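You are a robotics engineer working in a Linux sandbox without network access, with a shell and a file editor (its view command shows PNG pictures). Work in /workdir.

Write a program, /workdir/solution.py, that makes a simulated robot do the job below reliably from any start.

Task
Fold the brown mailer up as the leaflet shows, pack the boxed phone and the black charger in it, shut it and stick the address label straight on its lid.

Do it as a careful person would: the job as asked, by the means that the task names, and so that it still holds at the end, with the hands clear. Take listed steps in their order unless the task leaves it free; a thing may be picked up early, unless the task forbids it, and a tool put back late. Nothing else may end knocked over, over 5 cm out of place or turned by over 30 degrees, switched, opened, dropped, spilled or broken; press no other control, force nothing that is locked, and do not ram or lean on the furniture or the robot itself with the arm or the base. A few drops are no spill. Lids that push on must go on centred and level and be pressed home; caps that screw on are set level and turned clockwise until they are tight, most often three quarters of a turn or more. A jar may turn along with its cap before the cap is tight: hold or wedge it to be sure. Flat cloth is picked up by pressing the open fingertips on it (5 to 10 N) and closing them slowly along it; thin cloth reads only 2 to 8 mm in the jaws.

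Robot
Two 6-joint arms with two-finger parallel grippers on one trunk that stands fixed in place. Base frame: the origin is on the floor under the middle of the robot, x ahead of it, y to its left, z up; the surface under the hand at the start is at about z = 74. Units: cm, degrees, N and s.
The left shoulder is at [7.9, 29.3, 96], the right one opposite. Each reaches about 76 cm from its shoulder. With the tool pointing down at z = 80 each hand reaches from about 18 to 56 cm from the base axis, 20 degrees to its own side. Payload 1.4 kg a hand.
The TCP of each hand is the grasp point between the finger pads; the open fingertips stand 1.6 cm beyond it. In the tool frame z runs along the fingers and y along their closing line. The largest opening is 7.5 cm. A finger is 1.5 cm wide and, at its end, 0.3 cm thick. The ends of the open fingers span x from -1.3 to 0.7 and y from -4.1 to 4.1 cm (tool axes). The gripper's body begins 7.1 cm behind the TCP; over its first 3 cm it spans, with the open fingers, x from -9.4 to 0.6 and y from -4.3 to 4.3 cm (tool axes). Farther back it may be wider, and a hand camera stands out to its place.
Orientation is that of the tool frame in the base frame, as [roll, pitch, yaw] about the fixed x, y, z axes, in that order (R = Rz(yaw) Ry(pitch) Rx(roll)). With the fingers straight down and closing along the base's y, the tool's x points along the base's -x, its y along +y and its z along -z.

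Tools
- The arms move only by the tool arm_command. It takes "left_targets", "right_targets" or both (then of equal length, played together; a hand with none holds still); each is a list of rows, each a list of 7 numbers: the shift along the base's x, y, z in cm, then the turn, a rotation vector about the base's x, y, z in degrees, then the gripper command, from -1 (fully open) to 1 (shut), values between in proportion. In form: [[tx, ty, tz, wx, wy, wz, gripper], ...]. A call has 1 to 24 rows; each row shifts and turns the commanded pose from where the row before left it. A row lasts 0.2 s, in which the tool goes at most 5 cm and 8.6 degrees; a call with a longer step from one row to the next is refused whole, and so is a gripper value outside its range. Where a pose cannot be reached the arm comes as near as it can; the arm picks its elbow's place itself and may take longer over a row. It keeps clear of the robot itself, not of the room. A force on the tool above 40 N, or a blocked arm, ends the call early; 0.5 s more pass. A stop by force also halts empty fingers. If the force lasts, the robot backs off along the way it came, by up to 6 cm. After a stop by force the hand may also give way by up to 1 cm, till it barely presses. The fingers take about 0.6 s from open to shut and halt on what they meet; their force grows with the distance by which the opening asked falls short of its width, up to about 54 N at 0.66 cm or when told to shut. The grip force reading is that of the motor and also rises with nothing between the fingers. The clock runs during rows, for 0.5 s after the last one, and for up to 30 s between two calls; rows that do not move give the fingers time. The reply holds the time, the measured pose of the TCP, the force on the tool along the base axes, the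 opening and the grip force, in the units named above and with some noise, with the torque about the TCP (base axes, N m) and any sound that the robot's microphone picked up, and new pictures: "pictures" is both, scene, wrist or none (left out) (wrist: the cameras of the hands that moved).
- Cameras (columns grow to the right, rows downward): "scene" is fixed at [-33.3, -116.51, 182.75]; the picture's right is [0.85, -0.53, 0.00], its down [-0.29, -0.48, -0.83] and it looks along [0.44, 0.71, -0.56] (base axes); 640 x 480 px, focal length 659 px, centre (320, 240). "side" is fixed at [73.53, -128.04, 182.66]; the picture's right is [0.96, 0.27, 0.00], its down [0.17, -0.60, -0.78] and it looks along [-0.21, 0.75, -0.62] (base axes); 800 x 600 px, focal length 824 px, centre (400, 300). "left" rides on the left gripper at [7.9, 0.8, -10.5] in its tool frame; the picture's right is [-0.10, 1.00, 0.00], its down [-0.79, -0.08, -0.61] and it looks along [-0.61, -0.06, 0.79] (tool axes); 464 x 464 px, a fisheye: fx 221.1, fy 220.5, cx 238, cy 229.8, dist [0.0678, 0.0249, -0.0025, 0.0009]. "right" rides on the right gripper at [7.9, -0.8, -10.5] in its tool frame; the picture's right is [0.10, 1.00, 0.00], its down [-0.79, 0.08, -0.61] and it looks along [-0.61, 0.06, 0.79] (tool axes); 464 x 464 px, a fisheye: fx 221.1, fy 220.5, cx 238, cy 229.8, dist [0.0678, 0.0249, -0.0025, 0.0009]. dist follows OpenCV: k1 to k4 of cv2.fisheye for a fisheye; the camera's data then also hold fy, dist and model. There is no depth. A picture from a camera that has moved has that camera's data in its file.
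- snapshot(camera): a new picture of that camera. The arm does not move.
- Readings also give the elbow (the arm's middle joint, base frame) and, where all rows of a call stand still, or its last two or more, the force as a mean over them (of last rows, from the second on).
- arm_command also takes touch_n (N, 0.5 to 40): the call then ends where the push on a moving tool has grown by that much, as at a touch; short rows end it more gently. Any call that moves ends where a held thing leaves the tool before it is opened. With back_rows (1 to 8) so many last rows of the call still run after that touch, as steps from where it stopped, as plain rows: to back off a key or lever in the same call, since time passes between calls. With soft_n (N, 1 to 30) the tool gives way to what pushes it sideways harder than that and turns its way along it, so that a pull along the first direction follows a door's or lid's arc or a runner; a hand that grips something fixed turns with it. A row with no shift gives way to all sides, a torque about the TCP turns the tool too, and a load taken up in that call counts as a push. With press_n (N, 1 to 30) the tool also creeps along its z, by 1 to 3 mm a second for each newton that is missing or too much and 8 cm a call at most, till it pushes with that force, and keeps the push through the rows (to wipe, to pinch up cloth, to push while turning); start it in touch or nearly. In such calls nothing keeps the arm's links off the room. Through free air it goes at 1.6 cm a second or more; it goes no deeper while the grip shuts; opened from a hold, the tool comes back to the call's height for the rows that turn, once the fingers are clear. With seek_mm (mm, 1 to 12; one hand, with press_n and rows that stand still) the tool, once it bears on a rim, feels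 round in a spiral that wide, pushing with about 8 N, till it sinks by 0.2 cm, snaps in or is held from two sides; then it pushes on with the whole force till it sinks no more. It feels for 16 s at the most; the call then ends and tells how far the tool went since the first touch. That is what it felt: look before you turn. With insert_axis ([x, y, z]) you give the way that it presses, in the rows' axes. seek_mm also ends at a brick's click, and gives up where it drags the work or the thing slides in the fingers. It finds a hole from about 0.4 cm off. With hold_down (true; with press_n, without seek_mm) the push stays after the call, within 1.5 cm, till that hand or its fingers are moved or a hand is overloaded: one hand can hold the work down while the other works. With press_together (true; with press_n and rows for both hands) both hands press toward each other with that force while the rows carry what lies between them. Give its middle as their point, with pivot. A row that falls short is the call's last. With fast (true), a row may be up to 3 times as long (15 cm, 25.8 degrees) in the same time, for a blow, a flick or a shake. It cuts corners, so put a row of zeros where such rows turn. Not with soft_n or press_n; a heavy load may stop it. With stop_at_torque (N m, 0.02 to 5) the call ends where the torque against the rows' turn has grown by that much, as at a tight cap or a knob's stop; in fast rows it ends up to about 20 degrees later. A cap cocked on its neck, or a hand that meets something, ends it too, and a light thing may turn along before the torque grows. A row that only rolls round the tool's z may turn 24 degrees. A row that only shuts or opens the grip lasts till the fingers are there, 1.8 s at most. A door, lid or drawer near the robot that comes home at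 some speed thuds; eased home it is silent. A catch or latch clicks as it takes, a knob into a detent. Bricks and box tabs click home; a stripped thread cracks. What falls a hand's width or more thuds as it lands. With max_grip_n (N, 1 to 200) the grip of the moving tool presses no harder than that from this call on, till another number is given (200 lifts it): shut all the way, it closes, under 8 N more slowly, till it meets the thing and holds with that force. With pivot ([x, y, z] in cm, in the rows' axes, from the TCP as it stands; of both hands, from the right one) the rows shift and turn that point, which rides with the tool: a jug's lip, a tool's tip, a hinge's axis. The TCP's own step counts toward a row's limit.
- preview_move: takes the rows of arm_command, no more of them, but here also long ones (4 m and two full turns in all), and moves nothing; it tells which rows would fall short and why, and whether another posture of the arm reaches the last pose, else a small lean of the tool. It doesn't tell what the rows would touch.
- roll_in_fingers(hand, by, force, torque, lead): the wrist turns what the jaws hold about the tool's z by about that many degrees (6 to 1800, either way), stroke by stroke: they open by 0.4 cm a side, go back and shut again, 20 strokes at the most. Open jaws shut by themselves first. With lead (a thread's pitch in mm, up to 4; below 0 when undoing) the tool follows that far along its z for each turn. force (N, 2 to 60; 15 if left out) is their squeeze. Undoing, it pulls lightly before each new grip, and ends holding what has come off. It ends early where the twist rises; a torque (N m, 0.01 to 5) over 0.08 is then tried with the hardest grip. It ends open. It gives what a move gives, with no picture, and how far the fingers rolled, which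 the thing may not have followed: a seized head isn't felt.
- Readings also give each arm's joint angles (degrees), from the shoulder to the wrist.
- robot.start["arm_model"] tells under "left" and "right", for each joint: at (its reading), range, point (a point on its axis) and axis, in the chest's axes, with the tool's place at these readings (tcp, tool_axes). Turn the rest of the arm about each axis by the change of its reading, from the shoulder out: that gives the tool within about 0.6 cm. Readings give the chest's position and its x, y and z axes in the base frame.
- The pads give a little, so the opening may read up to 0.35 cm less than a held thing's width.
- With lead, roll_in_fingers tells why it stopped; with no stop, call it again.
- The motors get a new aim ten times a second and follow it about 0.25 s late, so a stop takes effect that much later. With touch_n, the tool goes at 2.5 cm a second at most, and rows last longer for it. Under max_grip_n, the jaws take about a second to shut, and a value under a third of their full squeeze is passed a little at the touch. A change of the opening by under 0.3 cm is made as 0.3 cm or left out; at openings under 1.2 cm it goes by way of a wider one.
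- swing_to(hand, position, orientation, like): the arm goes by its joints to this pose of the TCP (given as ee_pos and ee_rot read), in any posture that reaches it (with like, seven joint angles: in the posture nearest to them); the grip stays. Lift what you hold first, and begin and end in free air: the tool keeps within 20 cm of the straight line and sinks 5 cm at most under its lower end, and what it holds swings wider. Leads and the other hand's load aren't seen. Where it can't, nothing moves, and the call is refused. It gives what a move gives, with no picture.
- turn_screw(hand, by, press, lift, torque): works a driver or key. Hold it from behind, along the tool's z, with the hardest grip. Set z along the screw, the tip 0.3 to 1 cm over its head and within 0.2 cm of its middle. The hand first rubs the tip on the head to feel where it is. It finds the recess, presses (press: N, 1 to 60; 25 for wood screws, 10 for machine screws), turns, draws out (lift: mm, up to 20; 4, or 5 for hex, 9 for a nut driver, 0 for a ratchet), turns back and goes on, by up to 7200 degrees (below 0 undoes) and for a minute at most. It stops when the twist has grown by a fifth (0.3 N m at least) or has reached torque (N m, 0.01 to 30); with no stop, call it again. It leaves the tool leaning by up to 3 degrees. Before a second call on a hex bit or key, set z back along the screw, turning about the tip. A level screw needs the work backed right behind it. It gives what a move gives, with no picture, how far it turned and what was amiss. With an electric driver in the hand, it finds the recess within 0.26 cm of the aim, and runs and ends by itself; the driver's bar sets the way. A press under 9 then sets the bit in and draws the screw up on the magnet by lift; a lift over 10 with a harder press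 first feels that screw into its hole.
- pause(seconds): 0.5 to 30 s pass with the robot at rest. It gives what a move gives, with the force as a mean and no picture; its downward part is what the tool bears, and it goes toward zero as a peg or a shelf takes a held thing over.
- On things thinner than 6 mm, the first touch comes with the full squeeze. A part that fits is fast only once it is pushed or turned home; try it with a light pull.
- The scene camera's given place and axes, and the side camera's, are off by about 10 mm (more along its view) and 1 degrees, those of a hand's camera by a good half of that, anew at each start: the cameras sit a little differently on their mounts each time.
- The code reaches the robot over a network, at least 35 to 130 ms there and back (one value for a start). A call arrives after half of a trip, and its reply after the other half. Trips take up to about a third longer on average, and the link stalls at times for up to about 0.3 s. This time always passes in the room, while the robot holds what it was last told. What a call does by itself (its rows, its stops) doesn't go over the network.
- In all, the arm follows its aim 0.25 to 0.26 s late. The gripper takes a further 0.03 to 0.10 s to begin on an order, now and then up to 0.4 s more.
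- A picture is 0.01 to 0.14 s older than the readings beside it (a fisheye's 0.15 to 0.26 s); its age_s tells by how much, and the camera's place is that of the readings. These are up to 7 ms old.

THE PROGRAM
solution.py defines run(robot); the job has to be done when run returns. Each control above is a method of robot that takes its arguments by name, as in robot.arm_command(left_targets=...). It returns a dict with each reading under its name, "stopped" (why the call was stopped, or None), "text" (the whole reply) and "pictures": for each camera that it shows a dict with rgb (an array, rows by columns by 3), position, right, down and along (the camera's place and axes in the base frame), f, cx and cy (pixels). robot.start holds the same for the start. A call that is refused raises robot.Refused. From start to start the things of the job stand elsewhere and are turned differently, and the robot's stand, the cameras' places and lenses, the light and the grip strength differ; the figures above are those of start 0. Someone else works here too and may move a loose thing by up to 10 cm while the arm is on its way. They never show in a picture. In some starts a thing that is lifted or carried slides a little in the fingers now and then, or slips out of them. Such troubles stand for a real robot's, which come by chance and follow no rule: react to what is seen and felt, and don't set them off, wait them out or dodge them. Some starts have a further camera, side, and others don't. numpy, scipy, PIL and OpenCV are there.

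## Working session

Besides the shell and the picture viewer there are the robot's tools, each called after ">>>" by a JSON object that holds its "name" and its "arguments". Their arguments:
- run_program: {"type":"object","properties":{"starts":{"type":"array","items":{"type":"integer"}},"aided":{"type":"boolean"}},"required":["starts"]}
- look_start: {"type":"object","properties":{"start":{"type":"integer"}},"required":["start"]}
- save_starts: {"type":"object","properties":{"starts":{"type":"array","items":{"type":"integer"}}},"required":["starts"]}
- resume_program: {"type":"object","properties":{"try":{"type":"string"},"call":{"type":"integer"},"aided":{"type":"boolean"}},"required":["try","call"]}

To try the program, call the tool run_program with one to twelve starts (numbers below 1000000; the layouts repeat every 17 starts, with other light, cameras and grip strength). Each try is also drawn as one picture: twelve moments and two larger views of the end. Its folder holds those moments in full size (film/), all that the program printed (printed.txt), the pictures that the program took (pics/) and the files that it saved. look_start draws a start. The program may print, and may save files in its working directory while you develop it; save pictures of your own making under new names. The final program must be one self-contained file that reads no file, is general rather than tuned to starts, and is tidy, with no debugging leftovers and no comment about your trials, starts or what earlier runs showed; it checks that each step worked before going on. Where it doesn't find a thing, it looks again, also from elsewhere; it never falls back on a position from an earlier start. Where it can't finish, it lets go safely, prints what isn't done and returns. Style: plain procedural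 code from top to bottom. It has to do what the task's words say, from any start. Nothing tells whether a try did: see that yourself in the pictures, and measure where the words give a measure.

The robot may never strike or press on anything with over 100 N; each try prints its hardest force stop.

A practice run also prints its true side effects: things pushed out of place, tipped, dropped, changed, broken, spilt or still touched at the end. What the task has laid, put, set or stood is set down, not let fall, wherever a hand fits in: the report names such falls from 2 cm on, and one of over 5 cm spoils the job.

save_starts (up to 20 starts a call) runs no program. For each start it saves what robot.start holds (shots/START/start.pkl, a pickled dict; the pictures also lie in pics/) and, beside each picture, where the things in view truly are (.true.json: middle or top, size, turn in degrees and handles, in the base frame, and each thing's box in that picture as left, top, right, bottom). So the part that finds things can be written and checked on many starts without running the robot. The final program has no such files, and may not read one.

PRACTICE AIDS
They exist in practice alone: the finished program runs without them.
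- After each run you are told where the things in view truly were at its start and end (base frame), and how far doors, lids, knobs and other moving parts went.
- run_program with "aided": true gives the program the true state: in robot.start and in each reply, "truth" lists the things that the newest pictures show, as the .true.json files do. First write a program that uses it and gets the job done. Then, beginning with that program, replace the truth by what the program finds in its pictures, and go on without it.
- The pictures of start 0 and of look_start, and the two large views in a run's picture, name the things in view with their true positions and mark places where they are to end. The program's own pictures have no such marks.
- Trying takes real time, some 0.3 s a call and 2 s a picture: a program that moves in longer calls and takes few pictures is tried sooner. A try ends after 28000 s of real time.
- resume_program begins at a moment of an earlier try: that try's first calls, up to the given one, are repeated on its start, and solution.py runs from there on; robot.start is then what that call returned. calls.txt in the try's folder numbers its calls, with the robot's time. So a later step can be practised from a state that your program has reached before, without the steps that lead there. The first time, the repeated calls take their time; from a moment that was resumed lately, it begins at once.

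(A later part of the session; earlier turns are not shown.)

```bash
cd /workdir; cat src/p1_math.py src/p2_arm.py
```

```text
import re
from types import SimpleNamespace

import cv2
import numpy as np

HANDS = ('left', 'right')
SIDE = {'left': 1, 'right': -1}
OTHER = {'left': 'right', 'right': 'left'}
TABLE = 74.0
UP = np.array([0., 0., 1.])

S = SimpleNamespace()


# ---------------------------------------------------------------- rotations

def vec(*values):
    return np.array(values, float)


def unit(v):
    return v / (np.linalg.norm(v, axis=-1, keepdims=True) + 1e-12)


def cos_sin(degrees):
    return np.cos(np.radians(degrees)), np.sin(np.radians(degrees))


def rot(w):
    """The matrix of a rotation vector in degrees."""
    return cv2.Rodrigues(np.radians(np.asarray(w, float)))[0]


def rotvec(R):
    return np.degrees(cv2.Rodrigues(np.ascontiguousarray(R))[0].ravel())


def rot_x(a):
    return rot((a, 0, 0))


def rot_y(a):
    return rot((0, a, 0))


def rot_z(a):
    return rot((0, 0, a))


def heading(R):
    return float(np.degrees(np.arctan2(R[1, 0], R[0, 0])))


def wrapped(angle, period=360):
    return (angle + period / 2) % period - period / 2


def tool_axes(along, camera_side):
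    """The tool's frame from the way its fingers point and the side its camera is on."""
    z = unit(vec(*along))
    x = unit(vec(*camera_side) - z * (z @ camera_side))
    return np.array([x, np.cross(z, x), z]).T


class Trouble(Exception):
    """A step did not go as planned."""
from p1_math import *


# ---------------------------------------------------------------- the arms

JOINTS = [0, 1, 3, 4, 5, 6]
STIFFNESS = vec(72, 70, 80, 12, 10.5, 10.5)  # N m per radian
TIP = 1.6
OPEN = 7.5
STAND = vec(15.1, 86)  # the front and the top of the robot's stand
GRIPPER = np.array([(x, side * y, z, radius) for side in (1, -1) for x, y, z, radius in (
    (0.3, 4.1, -0.4, 1.7), (9.1, 0, -12.5, 1.9), (-7.6, 3.3, -7, 4.1), (-0.5, 5.1, -6, 2.5), (-3.4, 0, -13.4, 3.5),
    (-2.8, 0, -17.9, 4), (-8, 0, -11.8, 2.4))])  # the balls that the robot keeps off itself, in the tool's frame


def set_up(robot):
    start = robot.start
    S.robot, S.reading, S.heard, S.holder = robot, start, '', None
    S.arm, S.error, S.command, S.astray = {}, {}, {}, dict.fromkeys(HANDS, False)
    for hand in HANDS:
        model, chest = start['arm_model'][hand], vec(*start['chest position'])
        u, _, vt = np.linalg.svd(np.array(model['tool_axes']).T)
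        S.arm[hand] = SimpleNamespace(
            zero=np.array(model['at'])[JOINTS], limits=(np.array(model['range'])[JOINTS] + (1, -1)).T,
            points=np.array(model['point'])[JOINTS] + chest, axes=unit(np.array(model['axis'])[JOINTS]),
            tcp=chest + model['tcp'], R=u @ vt)
        S.error[hand] = np.zeros(15)  # joint offsets, shift of the shoulder, shift and turn of the camera
        S.command[hand] = (*read_pose(hand), read_opening(hand))


def read_pose(hand):
    roll, pitch, yaw = S.reading[hand + '_ee_rot']
    return vec(*S.reading[hand + '_ee_pos']), rot_z(yaw) @ rot_y(pitch) @ rot_x(roll)


def read_joints(hand):
    return np.array(S.reading[hand + '_joint angles'], float)[JOINTS]


def read_opening(hand):
    return float(np.clip(S.reading[hand + '_gripper_width'], 0, OPEN))


def forward(hand, q):
    """TCP, tool frame, joint places and joint axes at these joint angles."""
    arm = S.arm[hand]
    R, t, points, axes = np.eye(3), np.zeros(3), [], []
    for point, axis, angle in zip(arm.points, arm.axes, q - arm.zero):
        points.append(R @ point + t)
        axes.append(R @ axis)
        R = R @ rot(axis * angle)
        t = points[-1] - R @ point
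    return R @ arm.tcp + t, R @ arm.R, np.array(points), np.array(axes)


def inverse(hand, point, R, lever):
    """The joint readings that truly put the end of a lever in the tool's frame on a point. Where the
    joints cannot give the frame R as well, the tool leans. Also returns the misses in cm and degrees."""
    arm, offset, point = S.arm[hand], S.error[hand][:6], point - S.error[hand][6:9]
    q = arm.zero.copy()
    for weight in [15] * 20 + [3] * 20:
        tcp, frame, points, axes = forward(hand, q + offset)
        end, twist = tcp + frame @ lever, rotvec(R @ frame.T)
        miss = np.r_[point - end, weight * np.radians(twist)]
        if np.linalg.norm(miss) < 0.01:
            break
        J = np.r_[np.cross(axes, end - points).T, weight * axes.T]
        J[:, np.where(J.T @ miss > 0, q >= arm.limits[1], q <= arm.limits[0])] = 0
        step = np.degrees(np.linalg.solve(J.T @ J + 0.3 * np.eye(6), J.T @ miss))
        q = np.clip(q + step * 25 / max(25, abs(step).max()), *arm.limits)
    return q, np.linalg.norm(miss[:3]), np.linalg.norm(twist)


def corrected(hand, q, p, R, error):
    """Where the tool truly is when it is read at (p, R)."""
    read, true = forward(hand, q), forward(hand, q + error[:6])
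    return p + true[0] - read[0] + error[6:9], true[1] @ read[1].T @ R


def true_pose(hand):
    return corrected(hand, read_joints(hand), *read_pose(hand), S.error[hand])


def goal(hand, point, R, opening=0., finger=0., force=None, give=15):
    """The command that puts a fingertip (finger = 1 or -1 along the tool's y, 0 for between the two)
    on a point, the tool leaning by up to `give` degrees if it must. The soft joints are wound up
    beyond that pose so that the tip pushes with `force`."""
    q, miss, lean = inverse(hand, point, R, vec(0, finger * opening / 2, TIP))
    if miss > 0.5 or lean > give:
        raise Trouble(f'the {hand} hand cannot reach {np.round(point)}')
    if force is not None:
        _, _, points, axes = forward(hand, q + S.error[hand][:6])
        torque = np.cross(axes, point - points) @ force / 100
        q = np.clip(q + np.degrees(torque / STIFFNESS), *S.arm[hand].limits)
    return *forward(hand, q)[:2], opening


def shifted(command, shift, opening=None):
    return command[0] + shift, command[1], command[2] if opening is None else opening


def turned(command, pivot, turn):
    return pivot + rot(turn) @ (command[0] - pivot), rot(turn) @ command[1], command[2]


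def stand_gap(command):
    """How far the gripper keeps from the robot's own stand."""
    centres = command[0] + GRIPPER[:, :3] @ command[1].T
    beyond = centres[:, ::2] - STAND
    return (np.linalg.norm(np.maximum(beyond, 0), axis=1) + np.minimum(beyond.max(1), 0) - GRIPPER[:, 3]).min()


def off_the_stand(command):
    for _ in range(20):
        if stand_gap(command) < 0.6:
            command = turned(command, command[0] + command[1][:, 2] * TIP, (0, 2, 0))
    return command


def toward(start, end, distance, angle):
    """The command that leaves `start` for `end` by at most so many cm and degrees."""
    shift, twist = end[0] - start[0], rotvec(end[1] @ start[1].T)
    shift = unit(shift) * min(distance, np.linalg.norm(shift))
    twist = unit(twist) * min(angle, np.linalg.norm(twist))
    return start[0] + shift, rot(twist) @ start[1], end[2]


def apart(a, b):
    return vec(np.linalg.norm(b[0] - a[0]), np.linalg.norm(rotvec(b[1] @ a[1].T)))


def rows_along(start, way, speed, turn):
    """Commands at most `speed` cm and `turn` degrees apart that lead through a list of commands."""
    rows = []
    for a, b in zip([start] + way, way):
        count = max(1, int(np.ceil(max(apart(a, b) / (speed, turn)))))
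        rows += [off_the_stand(toward(a, b, *apart(a, b) * k / count)) for k in range(1, count + 1)]
    return rows


def play(ways, options):
    """Sends one call's rows, keeps track of the commanded poses and returns how many rows ran."""
    sent, targets = {hand: [S.command[hand]] for hand in ways}, {}
    for hand, rows in sent.items():
        for wanted in ways[hand]:
            rows.append(toward(rows[-1], wanted, 4.95, 8.55))
        targets[hand + '_targets'] = [
            [*map(float, b[0] - a[0]), *map(float, rotvec(b[1] @ a[1].T)), float(1 - 2 * b[2] / OPEN)]
            for a, b in zip(rows, rows[1:])]
    S.reading = S.robot.arm_command(**targets, **options)
    S.heard += S.reading.get('heard') or ''
    stopped = S.reading['stopped']
    short = {key.split()[0]: text for key, text in S.reading.items() if 'out of reach' in key}
    ended = re.search(r'row (\d+)', stopped or ''.join(short.values()))
    for hand, rows in sent.items():
        ran = min(int(ended[1]), len(rows) - 1) if ended else len(rows) - 1
        lack = re.search(r'short by ([\d.]+) cm and ([\d.]+)', short.get(hand, ''))
        S.command[hand] = toward(rows[ran], rows[ran - 1], float(lack[1]), float(lack[2]))[:2] + rows[ran][2:] if lack else rows[ran]
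        S.astray[hand] |= hand in short
    for hand in HANDS if stopped else ():
        S.command[hand], S.astray[hand] = (*read_pose(hand), S.command[hand][2]), True
    if stopped and 'left the tool' not in stopped:
        raise Trouble(stopped)
    return ran


def move(ways, speed=3., turn=8., rest=0, **options):
    """Leads each hand through its list of commands; `rest` rows at the end stand still."""
    ways = {hand: rows_along(S.command[hand], way, speed, turn) for hand, way in ways.items()}
    count = max(map(len, ways.values())) + rest
    ways = {hand: way + way[-1:] * (count - len(way)) for hand, way in ways.items()}
    done = 0
    while done < count:
        done += play({hand: way[done:done + 24] for hand, way in ways.items()}, options)
    for hand, way in ways.items():
        if S.astray[hand] and not S.reading['stopped'] and apart(S.command[hand], way[-1])[0] > 3:
            raise Trouble(f'the {hand} hand did not get to its place')


def travel(ways, **options):
    """A quick move that ends in free air, where what the hand sags is made up for from then on."""
    move(ways, speed=4.8, turn=8.2, rest=2, **options)
    for hand in ways:
        command, reading = S.command[hand], (*read_pose(hand), S.command[hand][2])
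        lag = apart(command, reading)
        if lag[0] > 3 and not S.astray[hand]:
            raise Trouble(f'the {hand} hand is held up')
        S.command[hand] = toward(command, reading, *lag * (1 if S.astray[hand] else 0.3))
        S.astray[hand] = False


def go(hand, *way, **options):
    move({hand: list(way)}, **options)


def grip(hand, opening, **options):
    go(hand, shifted(S.command[hand], 0, opening), rest=3, **options)
```

```bash
cd /workdir; cat src/p3_see.py src/p3b_find.py
```

```text
from p2_arm import *


# ---------------------------------------------------------------- cameras

def project(view, points):
    """Pixels of points given in the base frame."""
    X = (points - view.position) @ view.axes
    radius = np.hypot(X[..., 0], X[..., 1]) + 1e-9
    angle = np.minimum(np.arctan2(radius, X[..., 2]), 1.4)
    bent = angle * np.polyval(view.lens, angle ** 2)
    return view.centre + view.focal * X[..., :2] * (bent / radius)[..., None]


def rays(view, pixels):
    xy = (np.asarray(pixels, float) - view.centre) / view.focal
    bent = np.linalg.norm(xy, axis=-1, keepdims=True) + 1e-9
    angle = bent
    for _ in range(12):
        angle = bent / np.polyval(view.lens, angle ** 2)
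    return np.concatenate([np.sin(angle) * xy / bent, np.cos(angle)], -1) @ view.axes.T


def sample(image, pixels):
    flat = pixels.reshape(len(pixels), -1, 2).astype(np.float32)
    values = cv2.remap(image, flat[..., 0], flat[..., 1], cv2.INTER_LINEAR)
    return values.reshape(pixels.shape[:-1] + image.shape[2:])


def disc(radius):
    return cv2.getStructuringElement(cv2.MORPH_ELLIPSE, (2 * radius + 1,) * 2)


def ramp(x, low, high):
    return np.clip((x - low) / (high - low), 0, 1)


def table_grid(height, cell):
    """Points over the bench; rows run along x and columns along y."""
    xs, ys = np.arange(0, 100, cell), np.arange(-75, 75, cell)
    return np.stack(np.broadcast_arrays(xs[:, None], ys[None], TABLE + height), -1)


def make_view(picture):
    """A hand camera's picture as brightness, brownness and greenness against the bench's wood, all
    logarithmic. `open` is where the hand itself is not; `clear` leaves out other dark things too."""
    u, _, vt = np.linalg.svd(np.array([picture['right'], picture['down'], picture['along']]).T)
    view = SimpleNamespace(
        position=vec(*picture['position']), axes=u @ vt, centre=vec(picture['cx'], picture['cy']),
        focal=vec(picture['f'], picture['fy']), lens=[*picture['dist'][::-1], 1])
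    log = np.log(cv2.GaussianBlur(picture['rgb'].astype(np.float32), (0, 0), 0.7) + 4)
    tones = np.dstack([log.mean(2), log[..., 0] - log[..., 2], log[..., 1] - log[..., 2]])
    smooth = cv2.GaussianBlur(tones, (0, 0), 1.5)
    view.open = np.zeros(log.shape[:2], np.float32)
    cv2.circle(view.open[4:-4, 4:-4], np.round(view.centre - 4).astype(int), round(1.22 * picture['f']), 1, -1)
    pixels = project(view, table_grid(0, 1.)[20:70, 35:125])
    bench = sample(smooth, pixels)[sample(view.open, pixels) > 0.9]
    bench = bench[bench[:, 0] > np.percentile(bench[:, 0], 90) - 0.7]
    wood = np.median(bench[abs(bench[:, 1] - np.percentile(bench[:, 1], 80)) < 0.08], 0)
    view.tones, smooth = tones - wood, smooth - wood
    dark = ((smooth[..., 0] < -0.55) & (smooth[..., 1] < -0.35)).astype(np.uint8)
    view.clear = view.open * (1 - cv2.dilate(cv2.morphologyEx(dark, cv2.MORPH_OPEN, disc(3)), disc(3)))
    return view


# ---------------------------------------------------------------- the mailer's shape
# Mailer frame: origin on the table under the middle of the base, u toward the lid, v to the left.
# The base and the back wall both hinge on the crease between them, which stays on the table.

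CARD = 0.3
DEPTH, WIDTH, HEIGHT = 5.39, 9.83, 6.48
EAR_V, WING_V, LID_LENGTH = 9.5, 8.68, 10.52
LID_U = DEPTH + HEIGHT


def symmetric(half, flip):
    return half + [(flip[0] * u, flip[1] * v) for u, v in half[::-1]]


def mailer_panels():
    """name: (parent, direction from the crease outward, distance of the crease, outline)."""
    about_u, about_v = (1, -1), (-1, 1)
    ear = [(5.7, EAR_V), (5.7, 14.2), (6.1, 14.6), (10.1, 14.6), (11.55, 12.1), (11.7, EAR_V)]
    wing = [(12.2, WING_V), (12.45, 10.0), (13.35, 11.5), (14.7, 12.9), (16.5, 14.27), (19.75, 14.27),
            (21.7, WING_V)]
    panels = {
        'base': (None, (-1, 0), -DEPTH, symmetric([(-DEPTH, WIDTH), (DEPTH, WIDTH)], about_u)),
        'front': ('base', (-1, 0), DEPTH, symmetric(
            [(-DEPTH, EAR_V), (-LID_U, EAR_V), (-LID_U, 1.1), (-11.1, 0.8), (-10.8, 0.01)], about_u)),
        'back': (None, (1, 0), DEPTH, symmetric([(DEPTH, EAR_V), (LID_U, EAR_V)], about_u)),
        'lid': ('back', (1, 0), LID_U, symmetric([(LID_U, WING_V), (22.39, WING_V)], about_u)),
        'flap': ('lid', (1, 0), 22.39, symmetric([(22.39, 8.3), (27.0, 8.15), (27.9, 7.6), (28.25, 6.7)], about_u)),
    }
    for hand, side in SIDE.items():
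        for name, parent, crease, outline in (
                ('front ear', 'front', EAR_V, [(-u, v) for u, v in ear]),
                ('back ear', 'back', EAR_V, ear),
                ('wing', 'lid', WING_V, wing),
                ('wall', 'base', WIDTH, symmetric([(DEPTH, WIDTH), (DEPTH, 16.33)], about_v)),
                ('rim', hand + ' wall', 16.33, symmetric([(5.0, 16.33), (5.0, 17.0)], about_v)),
                ('liner', hand + ' rim', 17.0, symmetric([(5.0, 17.0), (4.75, 23.42)], about_v))):
            panels[f'{hand} {name}'] = (parent, (0, side), crease, [(u, side * v) for u, v in outline])
    return panels


PANELS = mailer_panels()
NAMES = list(PANELS)


def hangs_on(name, ancestor):
    return name is not None and (name == ancestor or hangs_on(PANELS[name][0], ancestor))


CARRIED = {ancestor: np.array([hangs_on(name, ancestor) for name in NAMES]) for ancestor in NAMES}


def panel_map():
    """Which panel lies where in the flat blank, 20 cells to the cm; -1 where there is none."""
    cells = np.full((1200, 1200), -1, np.int16)
    for index, (_, _, _, outline) in enumerate(PANELS.values()):
        cv2.fillPoly(cells, [np.round((np.array(outline)[:, ::-1] + 30) * 320).astype(np.int32)], index, shift=4)
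    return cells


PANEL_MAP = panel_map()


def panel_at(flat):
    cell = np.clip(np.round((flat[..., :2] + 30) * 20), 0, 1199).astype(int)
    return PANEL_MAP[cell[..., 0], cell[..., 1]]


def mailer_edges():
    """Short pieces of all edges: (panel, middle, half tangent, outward normal, is a crease)."""
    def on_crease(index, point):
        _, out, crease, _ = PANELS[NAMES[index]]
        return index >= 0 and abs(point[:2] @ out - crease) < 0.01

    pieces = []
    for index, (_, _, _, outline) in enumerate(PANELS.values()):
        corners = np.c_[outline, np.zeros(len(outline))]
        for a, b in zip(corners, np.roll(corners, -1, 0)):
            count = int(round(np.linalg.norm(b - a) / 1.3))
            out = unit(np.cross(b - a, UP)) * np.sign(cv2.contourArea(corners[:, :2].astype(np.float32), True))
            for k in range(count):
                middle = a + (b - a) * (k + 0.5) / count
                if on_crease(index, middle) or not on_crease(panel_at(middle + 0.1 * out), middle):
                    pieces.append((index, middle, (b - a) / count / 2, out, on_crease(index, middle)))
    for u in (-3.4, -2.3, 2.3, 3.4):
        for v, out in ((8.9, 1), (9.45, -1), (-8.9, -1), (-9.45, 1)):
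            pieces.append((0, vec(u, v, 0), vec(0.5, 0, 0), vec(0, out, 0), False))
    return [np.array(column) for column in zip(*pieces)]


EDGES = mailer_edges()


def panel_frames(origin, axes, folds):
    """Turn and shift that take each panel from the flat blank to its place."""
    frames = {None: (axes, origin + axes[:, 2] * CARD / 2)}
    for name, (parent, out, crease, _) in PANELS.items():
        R, t = frames[parent]
        out = vec(*out, 0)
        turn = rot(vec(out[1], -out[0], 0) * folds.get(name, 0))
        frames[name] = (R @ turn, t + R @ (out - turn @ out) * crease)
    return np.array([frames[n][0] for n in NAMES]), np.array([frames[n][1] for n in NAMES])


def placed_edges(origin, axes, folds, eye):
    """The pieces of the mailer's edges that show from a point: (panel, middle, half tangent, normal)."""
    R, t = panel_frames(origin, axes, folds)
    panel, middle, half, out, crease = EDGES
    middle, half, out = (np.einsum('nij,nj->ni', R[panel], x) for x in (middle, half, out))
    middle = middle + t[panel]
    sight = unit(eye - middle)
    facing = np.sum(sight * R[panel, :, 2], 1)
    lift = R[panel, :, 2] * (np.sign(facing) * CARD / 2)[:, None]
    folded = np.array([abs(folds.get(name, 0)) > 45 for name in NAMES])[panel]
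    near = ~crease | folded
    far = ~crease & (np.sum(sight * out, 1) > 0.25)
    pick = np.r_[np.flatnonzero(near), np.flatnonzero(far)]
    points = np.r_[(middle + lift * ~crease[:, None])[near], (middle - lift)[far]]
    local, eyes = np.einsum('pnj,pji->pni', points - t[:, None], R), np.einsum('pj,pji->pi', eye - t, R)[:, None]
    share = local[..., 2] / (local[..., 2] - eyes[..., 2] + 1e-9)
    hidden = (panel_at(local + share[..., None] * (eyes - local)) == np.arange(len(NAMES))[:, None])
    hidden &= (share > 0) & (share < 1) & (abs(local[..., 2]) > 0.2)
    shown = ~hidden.any(0)
    return panel[pick][shown], points[shown], half[pick][shown], out[pick][shown]


# ---------------------------------------------------------------- fitting edges

CHANCE = 0.35  # an edge backed less than this counts against a guess


def edge_marks(view, points, halves, reach, patch=None):
    """Where the picture has edges across each piece, up to `reach` pixels off. Given the image of
    a patch, only where that ends, to the left of the pieces."""
    pixels = project(view, points)
    along = project(view, points + halves) - pixels
    normals = unit(along[:, ::-1] * (1, -1))
    steps = np.arange(-reach - 2, reach + 3)
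    grid = (pixels[:, None, None] + normals[:, None, None] * steps[:, None, None]
            + along[:, None, None] * np.linspace(-0.8, 0.8, 5)[:, None])
    profile = sample(view.tones if patch is None else patch, grid).mean(2)
    fall = profile[:, :-2] - profile[:, 2:]
    slope = np.hypot(0.5 * fall[..., 0], 0.9 * fall[..., 1]) if patch is None else np.maximum(0.15 * fall, 0)
    before, here, after = slope[:, :-2], slope[:, 1:-1], slope[:, 2:]
    clear = sample(view.clear if patch is None else view.open, grid[:, 2:-2, 2]) > 0.5
    strength = np.where((here > before) & (here >= after) & clear, here ** 2 / (here ** 2 + 0.03 ** 2), 0)
    offsets = steps[2:-2] + np.clip((after - before) / (4 * here - 2 * before - 2 * after + 1e-9), -0.5, 0.5)
    weight = clear[:, reach] * np.clip(np.linalg.norm(along, axis=1) / 2 - 0.2, 0, 1)
    return normals, offsets, strength * weight[:, None] ** 0.5, weight


def pose_jacobian(view, points, normals, pivot):
    """How far each piece moves across itself, in pixels, per cm of shift and degree of turn."""
    pixels = project(view, points)
    shift = np.stack([np.sum((project(view, points + 0.01 * e) - pixels) * normals, 1) * 100 for e in np.eye(3)], 1)
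    return np.c_[shift, np.radians(np.cross(points - pivot, shift))]


def pull_to_edges(J, offsets, strength, information, gap, widths):
    """The step that best lays the pieces on edges, given a prior that is `gap` away."""
    step = np.zeros(J.shape[1])
    for width in widths:
        weight = strength * np.exp(-0.5 * ((offsets - (J @ step)[:, None]) / width) ** 2)
        total = weight.sum(1)
        aim = (weight * offsets).sum(1) / (total + 1e-9)
        trust = total / (total + 0.2) / (2 * width) ** 2
        firmness = (J.T * trust) @ J + information
        step = np.linalg.solve(firmness, (J.T * trust) @ aim + information @ gap)
    return step, firmness


def support(offsets, strength, width=1.0):
    return (strength * np.exp(-0.5 * (offsets / width) ** 2)).max(1)


def fit_mailer(views, mailer, pose_slack, camera_slack, fold_slack=None, reach=14):
    """Lays the mailer's edges on those in the pictures. The slacks say how far its pose, each
    camera's pose and the named folds may be off. Returns the mailer and the adjusted views."""
    fold_slack = fold_slack or {}
    free = 6 + len(fold_slack)
    information = np.diag(np.r_[pose_slack, list(fold_slack.values()), np.tile(camera_slack, len(views))] ** -2.)
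    views = [SimpleNamespace(**vars(view)) for view in views]
    origin, axes, folds = mailer.origin, mailer.axes, dict(mailer.folds)
    total = np.zeros(len(information))
    for width, last in ((reach / 2.2, reach / 6), (reach / 5, 1.1), (1.3, 0.8), (0.8, 0.8)):
        R, t = panel_frames(origin, axes, folds)
        blocks = []
        for k, view in enumerate(views):
            panel, points, halves, _ = placed_edges(origin, axes, folds, view.position)
            normals, offsets, strength, weight = edge_marks(view, points, halves, int(2.2 * width + 1.5))
            J = np.zeros((len(points), len(total)))
            J[:, :6] = pose_jacobian(view, points, normals, origin)
            J[:, free + 6 * k:free + 6 * k + 6] = -pose_jacobian(view, points, normals, view.position)
            for column, name in enumerate(fold_slack, 6):
                index, (out_u, out_v), crease = NAMES.index(name), *PANELS[name][1:3]
                hinge, axis = t[index] + R[index] @ vec(out_u, out_v, 0) * crease, R[index] @ vec(out_v, -out_u, 0)
                J[:, column] = np.radians(np.sum(np.cross(axis, points - hinge) * J[:, :3], 1)) * CARRIED[name][panel]
            blocks.append((J, offsets, strength, weight))
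        J, offsets, strength, weight = map(np.concatenate, zip(*blocks))
        step, firmness = pull_to_edges(J, offsets, strength, information, -total, np.geomspace(width, last, 6))
        total += step
        origin, axes = origin + step[:3], rot(step[3:6]) @ axes
        for name, change in zip(fold_slack, step[6:]):
            folds[name] = folds.get(name, 0) + change
        for view, change in zip(views, step[free:].reshape(-1, 6)):
            view.position, view.axes = view.position + change[:3], rot(change[3:]) @ view.axes
    backing = support(offsets, strength)
    return SimpleNamespace(
        origin=origin, axes=axes, folds=folds, firmness=firmness, score=weight @ (backing - CHANCE),
        match=weight @ backing / (weight.sum() + 1e-9), seen=weight.sum()), views
from p3_see import *


# ---------------------------------------------------------------- finding things

SIZE = {'phone': vec(13.2, 5.8, 1.7), 'charger': vec(4.75, 3.8, 2.1), 'label': vec(9.2, 9.6, 0)}
FEEDER_TOP = 7.5
LEVEL = vec(1, 1, 1e-3, 1e-3, 1e-3, 1)  # times a slack: what a thing that lies flat is free to do


def lying(x, y, yaw, height=0.):
    return SimpleNamespace(origin=vec(x, y, TABLE + height), axes=rot_z(yaw), folds={})


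def from_above(view, image, height, cell):
    return sample((image * view.open).astype(np.float32), project(view, table_grid(height, cell)))


def patches(view):
    """How much each pixel looks like anything but wood, card or the blue mat; like white; like black."""
    light, brown, green = view.tones.transpose(2, 0, 1)
    mat = ramp(green, -0.42, -0.5) * ramp(brown, -0.9, -1.1)
    foreign = np.maximum(ramp(brown, -0.15, -0.3), ramp(light, -0.7, -0.9)) * (1 - mat)
    white = ramp(light - 1.5 * brown, 0.45, 0.8) * ramp(light, -0.45, -0.3) * (1 - mat)
    return foreign, white, foreign * ramp(light, -0.15, -0.35)


def likely_places(view, images, stencils, height, cell, yaws):
    """The best places (score, x, y, yaw) for stencils laid over images that are seen from above."""
    grid, maps = table_grid(height, cell), [from_above(view, image, height, cell) for image in images]
    cells = np.stack(np.mgrid[-32:33, -32:33], -1) * cell
    places = []
    for yaw in yaws:
        score = sum(cv2.filter2D(layer, -1, stencil.astype(np.float32), borderType=cv2.BORDER_CONSTANT)
                    for layer, stencil in zip(maps, stencils(cells @ rot_z(yaw)[:2, :2])))
        best = np.unravel_index(score.argmax(), score.shape)
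        places.append((score[best], *grid[best][:2], yaw))
    return sorted(places, reverse=True)


def blank_guesses(view):
    """Places where the table shows a patch of the blank's shape that is less brown than the wood."""
    def stencils(cells):
        inside = (panel_at(cells) >= 0).astype(np.float32)
        return inside - cv2.GaussianBlur(inside, (0, 0), 2.5), -0.02 * inside

    brown = view.tones[..., 1]
    images = np.clip(-0.1 - brown, -0.1, 0.1) * (brown > -0.33) * view.clear, (brown < -0.33) * view.clear
    return [lying(*place[1:]) for place in likely_places(view, images, stencils, CARD, 1., range(-180, 180, 6))[:5]]


def box_corners(size):
    return np.array([(x, y, z) for x in (-0.5, 0.5) for y in (-0.5, 0.5) for z in (0, 1)]) * size


def fit_outline(view, patch, corners, thing, slack, widths=(6, 3, 2, 1.5)):
    """Lays the outline of a convex thing on that of a patch, which may be a little too fat or thin."""
    origin, axes, total = thing.origin, thing.axes, np.zeros(7)
    for width in widths:
        points = origin + corners @ axes.T
        hull = points[cv2.convexHull(project(view, points).astype(np.float32), returnPoints=False).ravel()]
        edges = np.roll(hull, -1, 0) - hull
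        points = (hull[:, None] + edges[:, None] * np.linspace(0.15, 0.85, 6)[:, None]).reshape(-1, 3)
        normals, offsets, strength, weight = edge_marks(
            view, points, np.repeat(edges / 14, 6, 0), int(2.2 * width + 2.5), patch)
        J, offsets = np.c_[pose_jacobian(view, points, normals, origin), np.ones(len(points))], offsets - total[6]
        step, _ = pull_to_edges(J, offsets, strength, np.diag(np.r_[slack, 1] ** -2.), -total, [width] * 5)
        origin, axes, total = origin + step[:3], rot(step[3:6]) @ axes, total + step
    return SimpleNamespace(origin=origin, axes=axes, seen=weight.mean(),
                           match=weight @ support(offsets, strength, 1.5) / (weight.sum() + 1e-9))


def find(name, view):
    """The phone, the charger or the label on its feeder, with a score that is near 1 for a good sight.
    The label's x axis points away from the robot, to the end that sticks on the feeder."""
    size, (foreign, white, black) = SIZE[name], patches(view)

    def stencils(cells):
        outside = (abs(cells) - size[:2] / 2).max(-1) - size[2] / 2
        inside, around = outside < -size[2] / 2, (outside > 0.7) & (outside < 2.7)
        return inside / inside.sum(), around / around.sum()

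    images = {'phone': (white, -foreign), 'charger': (black, -1.5 * ramp(view.tones[..., 1], -0.15, -0.3)),
              'label': (white, np.minimum(black, 0.7) - 2 * white - 0.3)}[name]
    foot = FEEDER_TOP if name == 'label' else 0
    (score, x, y, yaw), = likely_places(view, images, stencils, foot + size[2] * 0.7, 0.5, range(-90, 90, 6))[:1]
    thing = lying(x, y, wrapped(yaw, 90 if name == 'label' else 180), foot)
    thing = fit_outline(view, white if name == 'label' else foreign, box_corners(size), thing,
                        LEVEL * vec(2, 2, 1, 1, 1, 15))
    thing.score = min(score / 0.7, 1) * thing.match * min(thing.seen / 0.6, 1)
    return thing
```

```bash
cd /workdir; cat src/p4_calib.py src/p5_survey.py
```

```text
from p3b_find import *


# ---------------------------------------------------------------- calibration
# The readings miss the true pose by degrees. The fingers, seen by their own camera, give the camera's
# mount; the flat blank, seen from several postures, gives the offsets of the joints.

ERROR_SLACK = vec(1, 1.3, 1.3, 3.5, 1.4, 3, 0.45, 0.2, 0.2, 0.6, 0.6, 0.6, 0.5, 0.5, 0.5)
VIEW_SLACK = vec(0.15, 0.15, 0.15, 0.3, 0.3, 0.3)
FINGER_Z = vec(0.6, 0, -0.6, -1.2, -2.1, -2.8, -3.5, -4.2, -4.9)
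FINGER_THICK = vec(0.23, 0.33, 0.44, 0.55, 0.83, 1.12, 1.41, 1.71, 1.99)


def camera_pose(view, error):
    p, R = corrected(view.hand, view.joints, *view.tool, error)
    return p + R @ (view.mount[0] + error[9:12]), R @ rot(error[12:]) @ view.mount[1]


def photograph(hand):
    view = make_view(S.robot.snapshot(camera=hand)['pictures'][hand])
    p, R = view.tool = read_pose(hand)
    view.hand, view.joints, view.opening = hand, read_joints(hand), read_opening(hand)
    view.mount = R.T @ (view.position - p), R.T @ view.axes
    view.position, view.axes = camera_pose(view, S.error[hand])
    y, z = np.mgrid[-7:7:0.08, -17:1.8:0.08]
    finger = (abs(y) - view.opening / 2 > -0.25 + 0.1 * np.minimum(z, 0)) & (abs(y) - view.opening / 2 < 0.75 - 0.35 * z)
    own = np.where(z > -5.2, finger, abs(y) < max(4.8, 2.7 + view.opening / 2))
    p, R = true_pose(hand)
    pixels = project(view, p + np.c_[np.full(own.sum(), 0.78), y[own], z[own]] @ R.T)
    covered = np.zeros_like(view.open)
    covered[tuple(np.clip(pixels[:, ::-1].round().astype(int), 0, np.array(covered.shape) - 1).T)] = 1
    view.open *= 1 - cv2.dilate(covered, disc(2))
    view.clear *= view.open
    return view


def finger_marks(view, mount, reach):
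    """Edges near the fingers' outline, in a picture whose camera is `mount` off its given place."""
    view = SimpleNamespace(**{**vars(view), 'clear': np.ones_like(view.clear),
                              'position': view.mount[0] + mount[:3], 'axes': rot(mount[3:]) @ view.mount[1]})
    pieces = []
    for sign in (1, -1):
        for z, thick, slope in zip(FINGER_Z, FINGER_THICK, np.gradient(FINGER_THICK, FINGER_Z)):
            pieces.append(((0.78, sign * (view.opening / 2 + thick), z), (0, sign * slope / 4, 0.25), (0, sign, 0)))
        pieces.append(((0.78, sign * (view.opening / 2 + 0.07), 1.1), (0, 0.15, 0), (0, 0, 1)))
    points, halves, outward = (np.array(column, float) for column in zip(*pieces))
    normals, offsets, strength, _ = edge_marks(view, points, halves, reach)
    pixels = project(view, points)
    light = sample(view.tones, pixels[:, None] + normals[:, None] * np.arange(-reach - 2, reach + 3)[:, None])[..., 0]
    outward = np.sign(np.sum((project(view, points + 0.1 * outward) - pixels) * normals, 1))
    brightening = (light[:, 4:] - light[:, :-4]) * outward[:, None]
    return -pose_jacobian(view, points, normals, view.position), offsets, strength * np.clip(2 * brightening - 0.3, 0, 1)


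def fit_mount(views):
    """The camera's true place on the hand, from pictures of the open and the shut fingers."""
    mount, information = np.zeros(6), np.diag(ERROR_SLACK[9:] ** -2.)
    for reach, width, last in ((32, 14, 4), (12, 5, 2), (6, 2, 0.8), (3, 0.8, 0.5)):
        J, offsets, strength = map(np.concatenate, zip(*[finger_marks(view, mount, reach) for view in views]))
        step, firmness = pull_to_edges(J, offsets, strength, information, -mount, np.geomspace(width, last, 8))
        mount += step
    spread = np.linalg.inv(firmness) + np.diag(vec(0.05, 0.05, 0.05, 0.2, 0.2, 0.2) ** 2)
    if support(offsets, strength).mean() < 0.5:
        mount, spread = np.zeros(6), np.diag(ERROR_SLACK[9:] ** 2)
    return mount, np.linalg.inv(np.linalg.cholesky(spread))


def sight_blank(view):
    """Records where the camera stood as seen from the flat blank, and updates the calibration."""
    def best(guesses):
        still, loose = np.full(6, 1e-3), vec(2, 2, 2, 5, 5, 5)
        fit, cameras = max((fit_mailer([view], guess, still, loose, reach=22) for guess in guesses),
                           key=lambda result: result[0].score)
        return fit_mailer(cameras, fit, still, loose, reach=6)

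    fit, (camera,) = best([S.mailer])
    if fit.match < 0.6:
        fit, (camera,) = best([S.mailer] + blank_guesses(view))
    if fit.match < 0.52 or fit.seen < 60:
        return
    turn = view.axes @ camera.axes.T
    place = vec(*(view.position + turn @ (fit.origin - camera.position))[:2], heading(turn @ fit.axes))
    if not S.places or np.linalg.norm((place - S.places[-1]) * (1, 1, 0.5)) > 2 + 6 / len(S.sightings):
        S.places.append(place)
    own = np.kron(np.eye(2), camera.axes)
    spread = own.T @ np.linalg.inv(fit.firmness)[6:, 6:] @ own + np.diag(VIEW_SLACK ** 2) / 2
    S.sightings.append(SimpleNamespace(
        hand=view.hand, joints=view.joints, tool=view.tool, mount=view.mount, place=len(S.places) - 1,
        position=fit.axes.T @ (camera.position - fit.origin), axes=fit.axes.T @ camera.axes,
        weight=np.linalg.inv(np.linalg.cholesky(spread))))
    solve_calibration()


def solve_calibration():
    """Fits the arms' errors and the blank's places to all sightings so far."""
    def misfit(sighting, values):
        position, axes = camera_pose(sighting, values[:15])
        blank = lying(*values[15:])
        seen = blank.axes @ sighting.axes
        return sighting.weight @ np.r_[(position - blank.origin - blank.axes @ sighting.position) @ seen,
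                                       rotvec(seen.T @ axes)]

    x = np.concatenate([S.error[hand] for hand in HANDS] + S.places)
    prior, aim = np.eye(len(x)) * 1e-3, x.copy()
    for k, hand in enumerate(HANDS):
        mount, weight = S.mount[hand]
        own = slice(15 * k, 15 * k + 15)
        prior[own, own] = np.diag(np.r_[ERROR_SLACK[:9] ** -2., np.zeros(6)])
        prior[own, own][9:, 9:] = weight.T @ weight
        aim[own] = np.r_[np.zeros(9), mount]
    for round_ in range(5):
        firmness, pull = prior.copy(), prior @ (aim - x)
        for sighting in S.sightings:
            index = np.r_[15 * HANDS.index(sighting.hand) + np.arange(15), 30 + 3 * sighting.place + np.arange(3)]
            miss = misfit(sighting, x[index])
            J = np.stack([misfit(sighting, x[index] + 0.01 * e) - miss for e in np.eye(18)], 1) * 100
            trust = 1 / (1 + miss @ miss / 25) if round_ > 1 else 1
            firmness[np.ix_(index, index)] += trust * J.T @ J
            pull[index] -= trust * J.T @ miss
        x = x + np.linalg.solve(firmness, pull)
    S.error = {'left': x[:15], 'right': x[15:30]}
    S.places = list(x[30:].reshape(-1, 3))
    S.mailer = lying(*S.places[-1])
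from p4_calib import *


# ---------------------------------------------------------------- poses
# Poses are written for the left hand in the mailer's frame and mirrored for the right hand.

FRONT, BACK, OUT, IN = (-1, 0, 0), (1, 0, 0), (0, 1, 0), (0, -1, 0)
ROOM = lying(0, 0, 0)


def lean(forward=0., inward=0.):
    """The way the fingers point when they lean from straight down."""
    return vec(np.tan(np.radians(forward)), -np.tan(np.radians(inward)), -1)


def mirrored(hand, frame=None):
    frame = frame or S.mailer
    return vec(*frame.origin[:2], TABLE), rot_z(heading(frame.axes)) * (1, SIDE[hand], 1)


def aim(hand, point, along, camera=FRONT, opening=0., finger=None, force=None, frame=None):
    """The command that puts a fingertip, the one toward `finger` if given, on a point."""
    origin, axes = mirrored(hand, frame)
    R = tool_axes(axes @ along, axes @ camera)
    sign = 0 if finger is None else np.sign(R[:, 1] @ axes @ finger)
    return goal(hand, origin + axes @ point, R, opening, sign, None if force is None else axes @ force)


def fingertip(hand, finger=None):
    origin, axes = mirrored(hand)
    p, R = true_pose(hand)
    sign = 0 if finger is None else np.sign(R[:, 1] @ axes @ finger)
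    return (p + R @ vec(0, sign * read_opening(hand) / 2, TIP) - origin) @ axes


def above(command, height):
    return shifted(command, UP * height)


def rise(*hands, height=14.):
    """Eases off whatever the hands push on and takes the fingertips straight up to a height."""
    here = {hand: (*read_pose(hand), S.command[hand][2]) for hand in hands}
    move({hand: [pose, above(pose, max(height - fingertip(hand)[2], 0))] for hand, pose in here.items()})


def holds(hand):
    return S.holder == hand and read_opening(hand) > 0.08


def let_go(hand):
    """Eases off, opens the jaws if there is card in them and draws them back."""
    go(hand, (*read_pose(hand), S.command[hand][2]), speed=1.5)
    if 0.08 < read_opening(hand) < 4:
        grip(hand, 4)
    go(hand, shifted(S.command[hand], UP * 2 - S.command[hand][1][:, 2] * 7))
    S.holder = None if S.holder == hand else S.holder


def press(spots, newtons):
    """Each hand comes down with shut jaws on its spot (point, way of the fingers) and stays pressing."""
    ways = {hand: [aim(hand, *spot, force=-UP * push) for push in (0, min(4, newtons), newtons)]
            for hand, spot in spots.items()}
    travel({hand: [above(way[0], 12), above(way[0], 3)] for hand, way in ways.items()})
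    move(ways, speed=0.8, rest=1)


# ---------------------------------------------------------------- the survey

OUTLOOKS = (((34, 17, 23), lean(8, 6)), ((42, 31, 24), lean(22, 0)), ((36, 31, 20), lean(12, 0)))
POSTURES = (((44, 12, 14), lean(15, 10), FRONT), ((46, 10, 12), lean(35, 0), FRONT),
            ((30, 10, 12), lean(-10, 15), FRONT), ((35, 14, 12), lean(0, 0), (-0.5, -0.8, 0)),
            ((33, 15, 14), lean(0, 20), (-0.6, 0.8, 0)), ((38, 6, 11), lean(20, 28), OUT),
            ((36, 14, 13), lean(10, 50), OUT), ((28, 6, 10), lean(15, 28), OUT))


def survey():
    """Calibrates both arms and maps the bench."""
    S.mailer, S.sightings, S.places = lying(36, 0, 0), [], []
    pictures = {hand: [] for hand in HANDS}
    for opening in (OPEN, 0):
        travel({hand: [aim(hand, *OUTLOOKS[0], opening=opening, frame=ROOM)] * 3 for hand in HANDS})
        for hand in HANDS:
            pictures[hand].append(photograph(hand))
    S.mount = {hand: fit_mount(pictures[hand]) for hand in HANDS}
    views = []
    for hand in HANDS:
        S.error[hand][9:] = S.mount[hand][0]
    for outlook in OUTLOOKS:
        travel({hand: [aim(hand, *outlook, frame=ROOM)] for hand in HANDS})
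        for hand in HANDS:
            views.append(photograph(hand))
            sight_blank(views[-1])
    for hand in HANDS:
        for posture in POSTURES:
            travel({hand: [aim(hand, *posture, frame=ROOM)]})
            sight_blank(photograph(hand))
        travel({hand: [aim(hand, *OUTLOOKS[-1], frame=ROOM)]})
    if min(sum(sighting.hand == hand for sighting in S.sightings) for hand in HANDS) < 3:
        raise Trouble('the flat mailer was not found')
    for view in views:
        view.position, view.axes = camera_pose(view, S.error[view.hand])
    S.things = {name: max((find(name, view) for view in views), key=lambda thing: thing.score) for name in SIZE}
    S.wood = np.max([from_above(view, abs(view.tones[..., 1]) < 0.25, 0, 1.) for view in views], 0) > 0.5
    S.mat = np.max([from_above(view, view.tones[..., 2] < -0.45, 0, 1.) for view in views], 0) > 0.5
```

```bash
cd /workdir; cat src/p6_handle.py src/p9_main.py
```

```text
from p5_survey import *


# ---------------------------------------------------------------- looking at the mailer

LOOKOUT = ((-3, 17, 19), lean(8, 6))
POSE_SLACK = vec(1.5, 1.5, 0.1, 0.3, 0.3, 5)


def moved(mailer, shift=(0, 0), turn=0., **folds):
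    new = lying(*mailer.origin[:2] + shift, heading(mailer.axes) + turn)
    new.folds = {**mailer.folds, **folds}
    return new


def fold_score(views, mailer):
    score = 0
    for view in views:
        panel, points, halves, _ = placed_edges(mailer.origin, mailer.axes, mailer.folds, view.position)
        _, offsets, strength, weight = edge_marks(view, points, halves, 4)
        score += weight @ (support(offsets, strength, 1.5) - CHANCE)
    return score


def locate(views, guesses, unsure):
    """The mailer's pose and folds in these views; the folds named in `unsure` are sought over a range."""
    def fit(guess, reach):
        bent = {name: 6 for name in NAMES if name in unsure or abs(guess.folds.get(name, 0)) > 3}
        return fit_mailer(views, guess, POSE_SLACK, VIEW_SLACK, bent, reach)

    def refold(best, cameras):
        for name, (low, high) in unsure.items():
            tries = [SimpleNamespace(**{**vars(best), 'folds': {**best.folds, name: angle}})
                     for angle in np.arange(low, high + 1, 4.)]
            best = max(tries + [best], key=lambda guess: fold_score(cameras, guess))
        return fit(best, 8)

    found = []
    for span, turns in ((1.5, (0,)), (4.5, (-8, 0, 8)), (10.5, (-12, 0, 12))):
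        offsets = np.arange(-span, span + 1, 3)
        for guess in guesses:
            starts = [guess] + [moved(guess, (x, y), turn) for x in offsets for y in offsets for turn in turns]
            found.append(refold(*max((fit(start, 16) for start in starts), key=lambda result: result[0].score))[0])
        best = max(found, key=lambda result: result.score)
        if best.match > 0.55:
            break
    return best


def look(outcomes=(), unsure=None):
    """Takes the free hands to their lookouts and finds the mailer anew. Each of the outcomes gives folds
    that may have changed. With its back wall creased, the blank rests on that or on its base."""
    guesses = [moved(S.mailer, **folds) for folds in (*outcomes, {})]
    for guess in list(guesses):
        base, back = guess.folds.get('base', 0), guess.folds.get('back', 0)
        if S.holder and not holds(S.holder) and back > 60:
            base, back = 43, 0
        if 8 < base + back < 60:
            guesses += [moved(guess, base=tipped, back=base + back - tipped)
                        for tipped in np.linspace(0, base + back, 2 + int(base + back) // 20) if abs(tipped - guess.folds.get('base', 0)) > 4]
    hands = [hand for hand in HANDS if not holds(hand)]
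    rise(*hands)
    for shift in (0, (-3, 3, 3), (3, 2, 2)):
        travel({hand: [aim(hand, vec(*LOOKOUT[0]) + shift, LOOKOUT[1])] for hand in hands})
        found = locate([photograph(hand) for hand in hands], guesses, unsure or {})
        if found.match > 0.45:
            S.mailer = found
            return found.folds
    raise Trouble('the mailer was not found')


# ---------------------------------------------------------------- the phone and the charger

def spot(name, hand):
    """Looks for a loose thing from above its last place, and from either side of that if need be."""
    x, y, _ = S.things[name].origin
    x = np.clip(x - 4, 30, 48)
    for aside in (0, 12, -12):
        point = (x, np.clip(SIDE[hand] * y + aside, 8, 40), 20)
        travel({hand: [aim(hand, point, lean(max(10, x - 26), 0), frame=ROOM)]})
        thing = find(name, photograph(hand))
        if thing.score > 0.45:
            S.things[name] = thing
            return thing
    raise Trouble(f'the {name} was not found')


def grasp_pose(thing, grasp, opening, give=10):
    """The right hand's fingertips on the table on both sides of a thing."""
    turn, tilt, along = grasp
    axes = rot_z(heading(thing.axes) + turn)
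    point = vec(*thing.origin[:2], TABLE + 0.25 + 0.7 * cos_sin(tilt)[1]) + axes[:, 0] * along
    return goal('right', point, axes @ tool_axes(lean(tilt, 0), FRONT), opening, give=give)


def find_grasp(name, tilts, alongs=(0,)):
    """(turn, tilt, shift along the thing) of the most upright grasp that the right arm can take."""
    thing = S.things[name]
    for along in alongs:
        for tilt in tilts:
            for turn in sorted((0, 180), key=lambda turn: abs(wrapped(heading(thing.axes) + turn - 20))):
                try:
                    pose = grasp_pose(thing, (turn, tilt, along), OPEN, give=1)
                    grasp_pose(thing, (turn, tilt - 4, along), OPEN, give=1)
                except Trouble:
                    continue
                if stand_gap(pose) > 1:
                    return turn, tilt, along
    return None


def holding(name):
    return abs(read_opening('right') - SIZE[name][1]) < 0.7


def pick(name, tilts, alongs=(0,)):
    """Grips the phone or the charger across its width and lifts it a little; returns the grasp."""
    thing = spot(name, 'right')
    for _ in range(4):
        grasp = find_grasp(name, tilts, alongs)
        if grasp is None:
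            raise Trouble(f'the {name} lies out of reach')
        pose = grasp_pose(thing, grasp, OPEN)
        travel({'right': [shifted(pose, -pose[1][:, 2] * 4 + UP * 7)]})
        seen = find(name, photograph('right'))
        S.things[name] = seen if seen.score > 0.4 else spot(name, 'right')
        change = np.linalg.norm(S.things[name].origin - thing.origin)
        twist = wrapped(heading(S.things[name].axes) - heading(thing.axes), 180)
        thing = S.things[name] = lying(*S.things[name].origin[:2], heading(thing.axes) + twist)
        if change < 1.5 and abs(twist) < 8 and seen.score > 0.4:
            break
    pose = grasp_pose(thing, grasp, OPEN)
    travel({'right': [above(pose, 4)]})
    go('right', pose, speed=1.5, rest=1)
    grip('right', 0, max_grip_n=200)
    go('right', shifted(pose, UP * 3, 0), speed=1.5)
    if not holding(name):
        raise Trouble(f'the {name} is not in the fingers')
    return grasp


def area(thing, size, margin):
    local = (table_grid(0, 1.) - thing.origin) @ thing.axes
    return (abs(local[..., :2]) < size[:2] / 2 + margin).all(-1)


def best_cell(blocked, stencil, cost):
    """The (x, y) at which a stencil covers the least that is blocked, for the least cost."""
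    covered = cv2.filter2D(blocked.astype(np.float32), -1, stencil.astype(np.float32))
    grid = table_grid(0, 1.)
    return grid[np.unravel_index((covered + cost(grid[..., 0], grid[..., 1])).argmin(), covered.shape)][:2]


def set_aside(name):
    """Lays the phone or the charger where it is easy to take and clear of the work."""
    other, = {'phone', 'charger'} - {name}
    blocked = (S.zone | area(S.things[other], SIZE[other], 2.5) | ~(S.free | S.mat)) + 0.03 * S.mat
    stencil = (abs(np.stack(np.mgrid[-9:10, -9:10], -1)) <= SIZE[name][:2] / 2 + 1.5).all(-1)
    _, tilt, along = pick(name, (12, 6, 18, 0, 24, -6, 30, -12, 36, 42, 48), (0, -SIZE[name][0] / 5))
    x, y = best_cell(blocked, stencil, lambda x, y: 0.01 * np.hypot(x - 44, y + 30) + np.max(
        [x - 48 - 0.4 * min(tilt, 12), 34 - x, abs(y + 32) - 14, 0 * x], 0) ** 2)
    pose = grasp_pose(lying(x, y, 0), (0, tilt, along), 0)
    go('right', above(S.command['right'], 1), above(pose, 4), rest=1)
    if not holding(name):
        raise Trouble(f'the {name} slipped from the fingers')
    go('right', pose, speed=1., rest=2)
    grip('right', OPEN)
    S.things[name] = lying(x, y, 0)
    rise('right')


# ---------------------------------------------------------------- making room

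def blank_area(mailer, margin):
    inside = panel_at((table_grid(0, 1.) - mailer.origin) @ mailer.axes) >= 0
    return cv2.dilate(inside.astype(np.uint8), disc(margin)) > 0


def drag_way(start, end):
    """Poses that lead the blank to its place, keeping away from what stands left of and behind it."""
    poses = np.array([[*start.origin[:2], heading(start.axes)], [*end.origin[:2], heading(end.axes)]])
    corner = vec(*poses[:, :2].min(0), poses[1, 2])
    return [lying(*pose) for pose in np.r_[np.linspace(poses[0], corner, 5), np.linspace(corner, poses[1], 3)[1:]]]


def plan_room():
    """Chooses where to fold, near the best reach of both arms: one place for the flat blank and one
    for the box once its lid is up."""
    S.free = cv2.morphologyEx(S.wood.astype(np.uint8), cv2.MORPH_OPEN, disc(2)) > 0
    for name in ('phone', 'charger'):
        S.free |= area(S.things[name], SIZE[name], 3.5) & ~S.mat
    S.free &= ~area(S.things['label'], SIZE['label'], 0.5)
    cells = np.stack(np.mgrid[-32:33, -32:33], -1)
    u, v = cells[..., 0], cells[..., 1]
    S.side_place = lying(*best_cell(~S.free, (abs(u) < 8) & (abs(v - 1) < 26), lambda x, y: (
        0.3 * (x - 38) ** 2 + 0.02 * y ** 2 + 9 * np.maximum(np.maximum(abs(x - 39) - 3, abs(y + 4) - 7), 0))), 0)
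    blank = cv2.dilate((panel_at(cells) >= 0).astype(np.uint8), disc(1)) * (u > -9)
    S.place = lying(*best_cell(~S.free, blank | ((abs(u - 10) < 7) & (v > 0) & (v < 22)), lambda x, y: (
        0.05 * (x - 37) ** 2 + 0.05 * (y - S.side_place.origin[1]) ** 2
        + 9 * np.maximum(np.maximum(abs(x - 37) - 5, abs(y + 4) - 7), 0))), 0)
    S.zone = blank_area(S.place, 3) | area(S.side_place, vec(14, 54), 0)
    for pose in drag_way(S.mailer, S.place):
        S.zone |= blank_area(pose, 2)


def in_the_way(name):
    return (area(S.things[name], SIZE[name], 0.5) & S.zone).any() or not find_grasp(name, PACKING_TILTS)


PACKING_TILTS = (10, 16, 22)


def drag_blank():
    """Both hands press on the blank and slide it to its place, pulling harder as they lag."""
    middle, along = (S.mailer.origin[0] + S.place.origin[0]) / 2, lean(12, 0)
    point = min(vec((0, 13, CARD), (8, 12, CARD), (17.5, 11.3, CARD)), key=lambda point: abs(middle + point[0] - 39))
    press(dict.fromkeys(HANDS, (point, along)), 6)
    pull = {hand: -6 * UP for hand in HANDS}
    for pose in drag_way(S.mailer, S.place)[1:] + [S.place] * 6:
        S.mailer = moved(pose)
        move({hand: [aim(hand, point, along, force=pull[hand])] for hand in HANDS}, speed=1.5)
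        lag = {hand: (point - fingertip(hand)) * (1, 1, 0) for hand in HANDS}
        if pose is S.place and max(map(np.linalg.norm, lag.values())) < 0.3:
            break
        pull = {hand: np.clip(pull[hand] + 2 * lag[hand], -7, 7) for hand in HANDS}
from functools import partial
from p7_fold import *


# ---------------------------------------------------------------- the job

def make_room():
    plan_room()
    for name in ('charger', 'phone'):
        if in_the_way(name):
            set_aside(name)


def room_made():
    rise(*HANDS)
    for name in ('charger', 'phone'):
        spot(name, 'right')
    look()
    return not (in_the_way('charger') or in_the_way('phone'))


def blank_in_place():
    look()
    return np.linalg.norm(S.mailer.origin - S.place.origin) < 1.5 and abs(heading(S.mailer.axes)) < 4


def for_hands(text, act, check, hands=HANDS):
    return [(text.format(hand), partial(act, hand), partial(check, hand)) for hand in hands]


STEPS = [
    ('find the things', survey, lambda: True),
    ('make room', make_room, room_made),
    ('slide the blank to its place', drag_blank, blank_in_place),
    *for_hands('fold the {} back ear', fold_back_ear, back_ear_stands),
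    ('crease the back wall', crease_back_wall, back_wall_creased),
    ('fold the front wall', fold_front_wall, front_wall_stands),
    *for_hands('fold the {} front ear', fold_front_ear, front_ear_stands),
    *for_hands('roll the {} side in', fold_side, side_locked, ('right', 'left')),
]


def back_off():
    for hand in sorted(HANDS, key=read_opening, reverse=True):
        if not holds(hand):
            let_go(hand)


def carry_out(name, act, check):
    for _ in range(4):
        try:
            act()
        except (Trouble, S.robot.Refused) as trouble:
            print(f'Trouble trying to {name}: {trouble}')
            back_off()
        if check():
            return
    raise Trouble('it failed four times')
```

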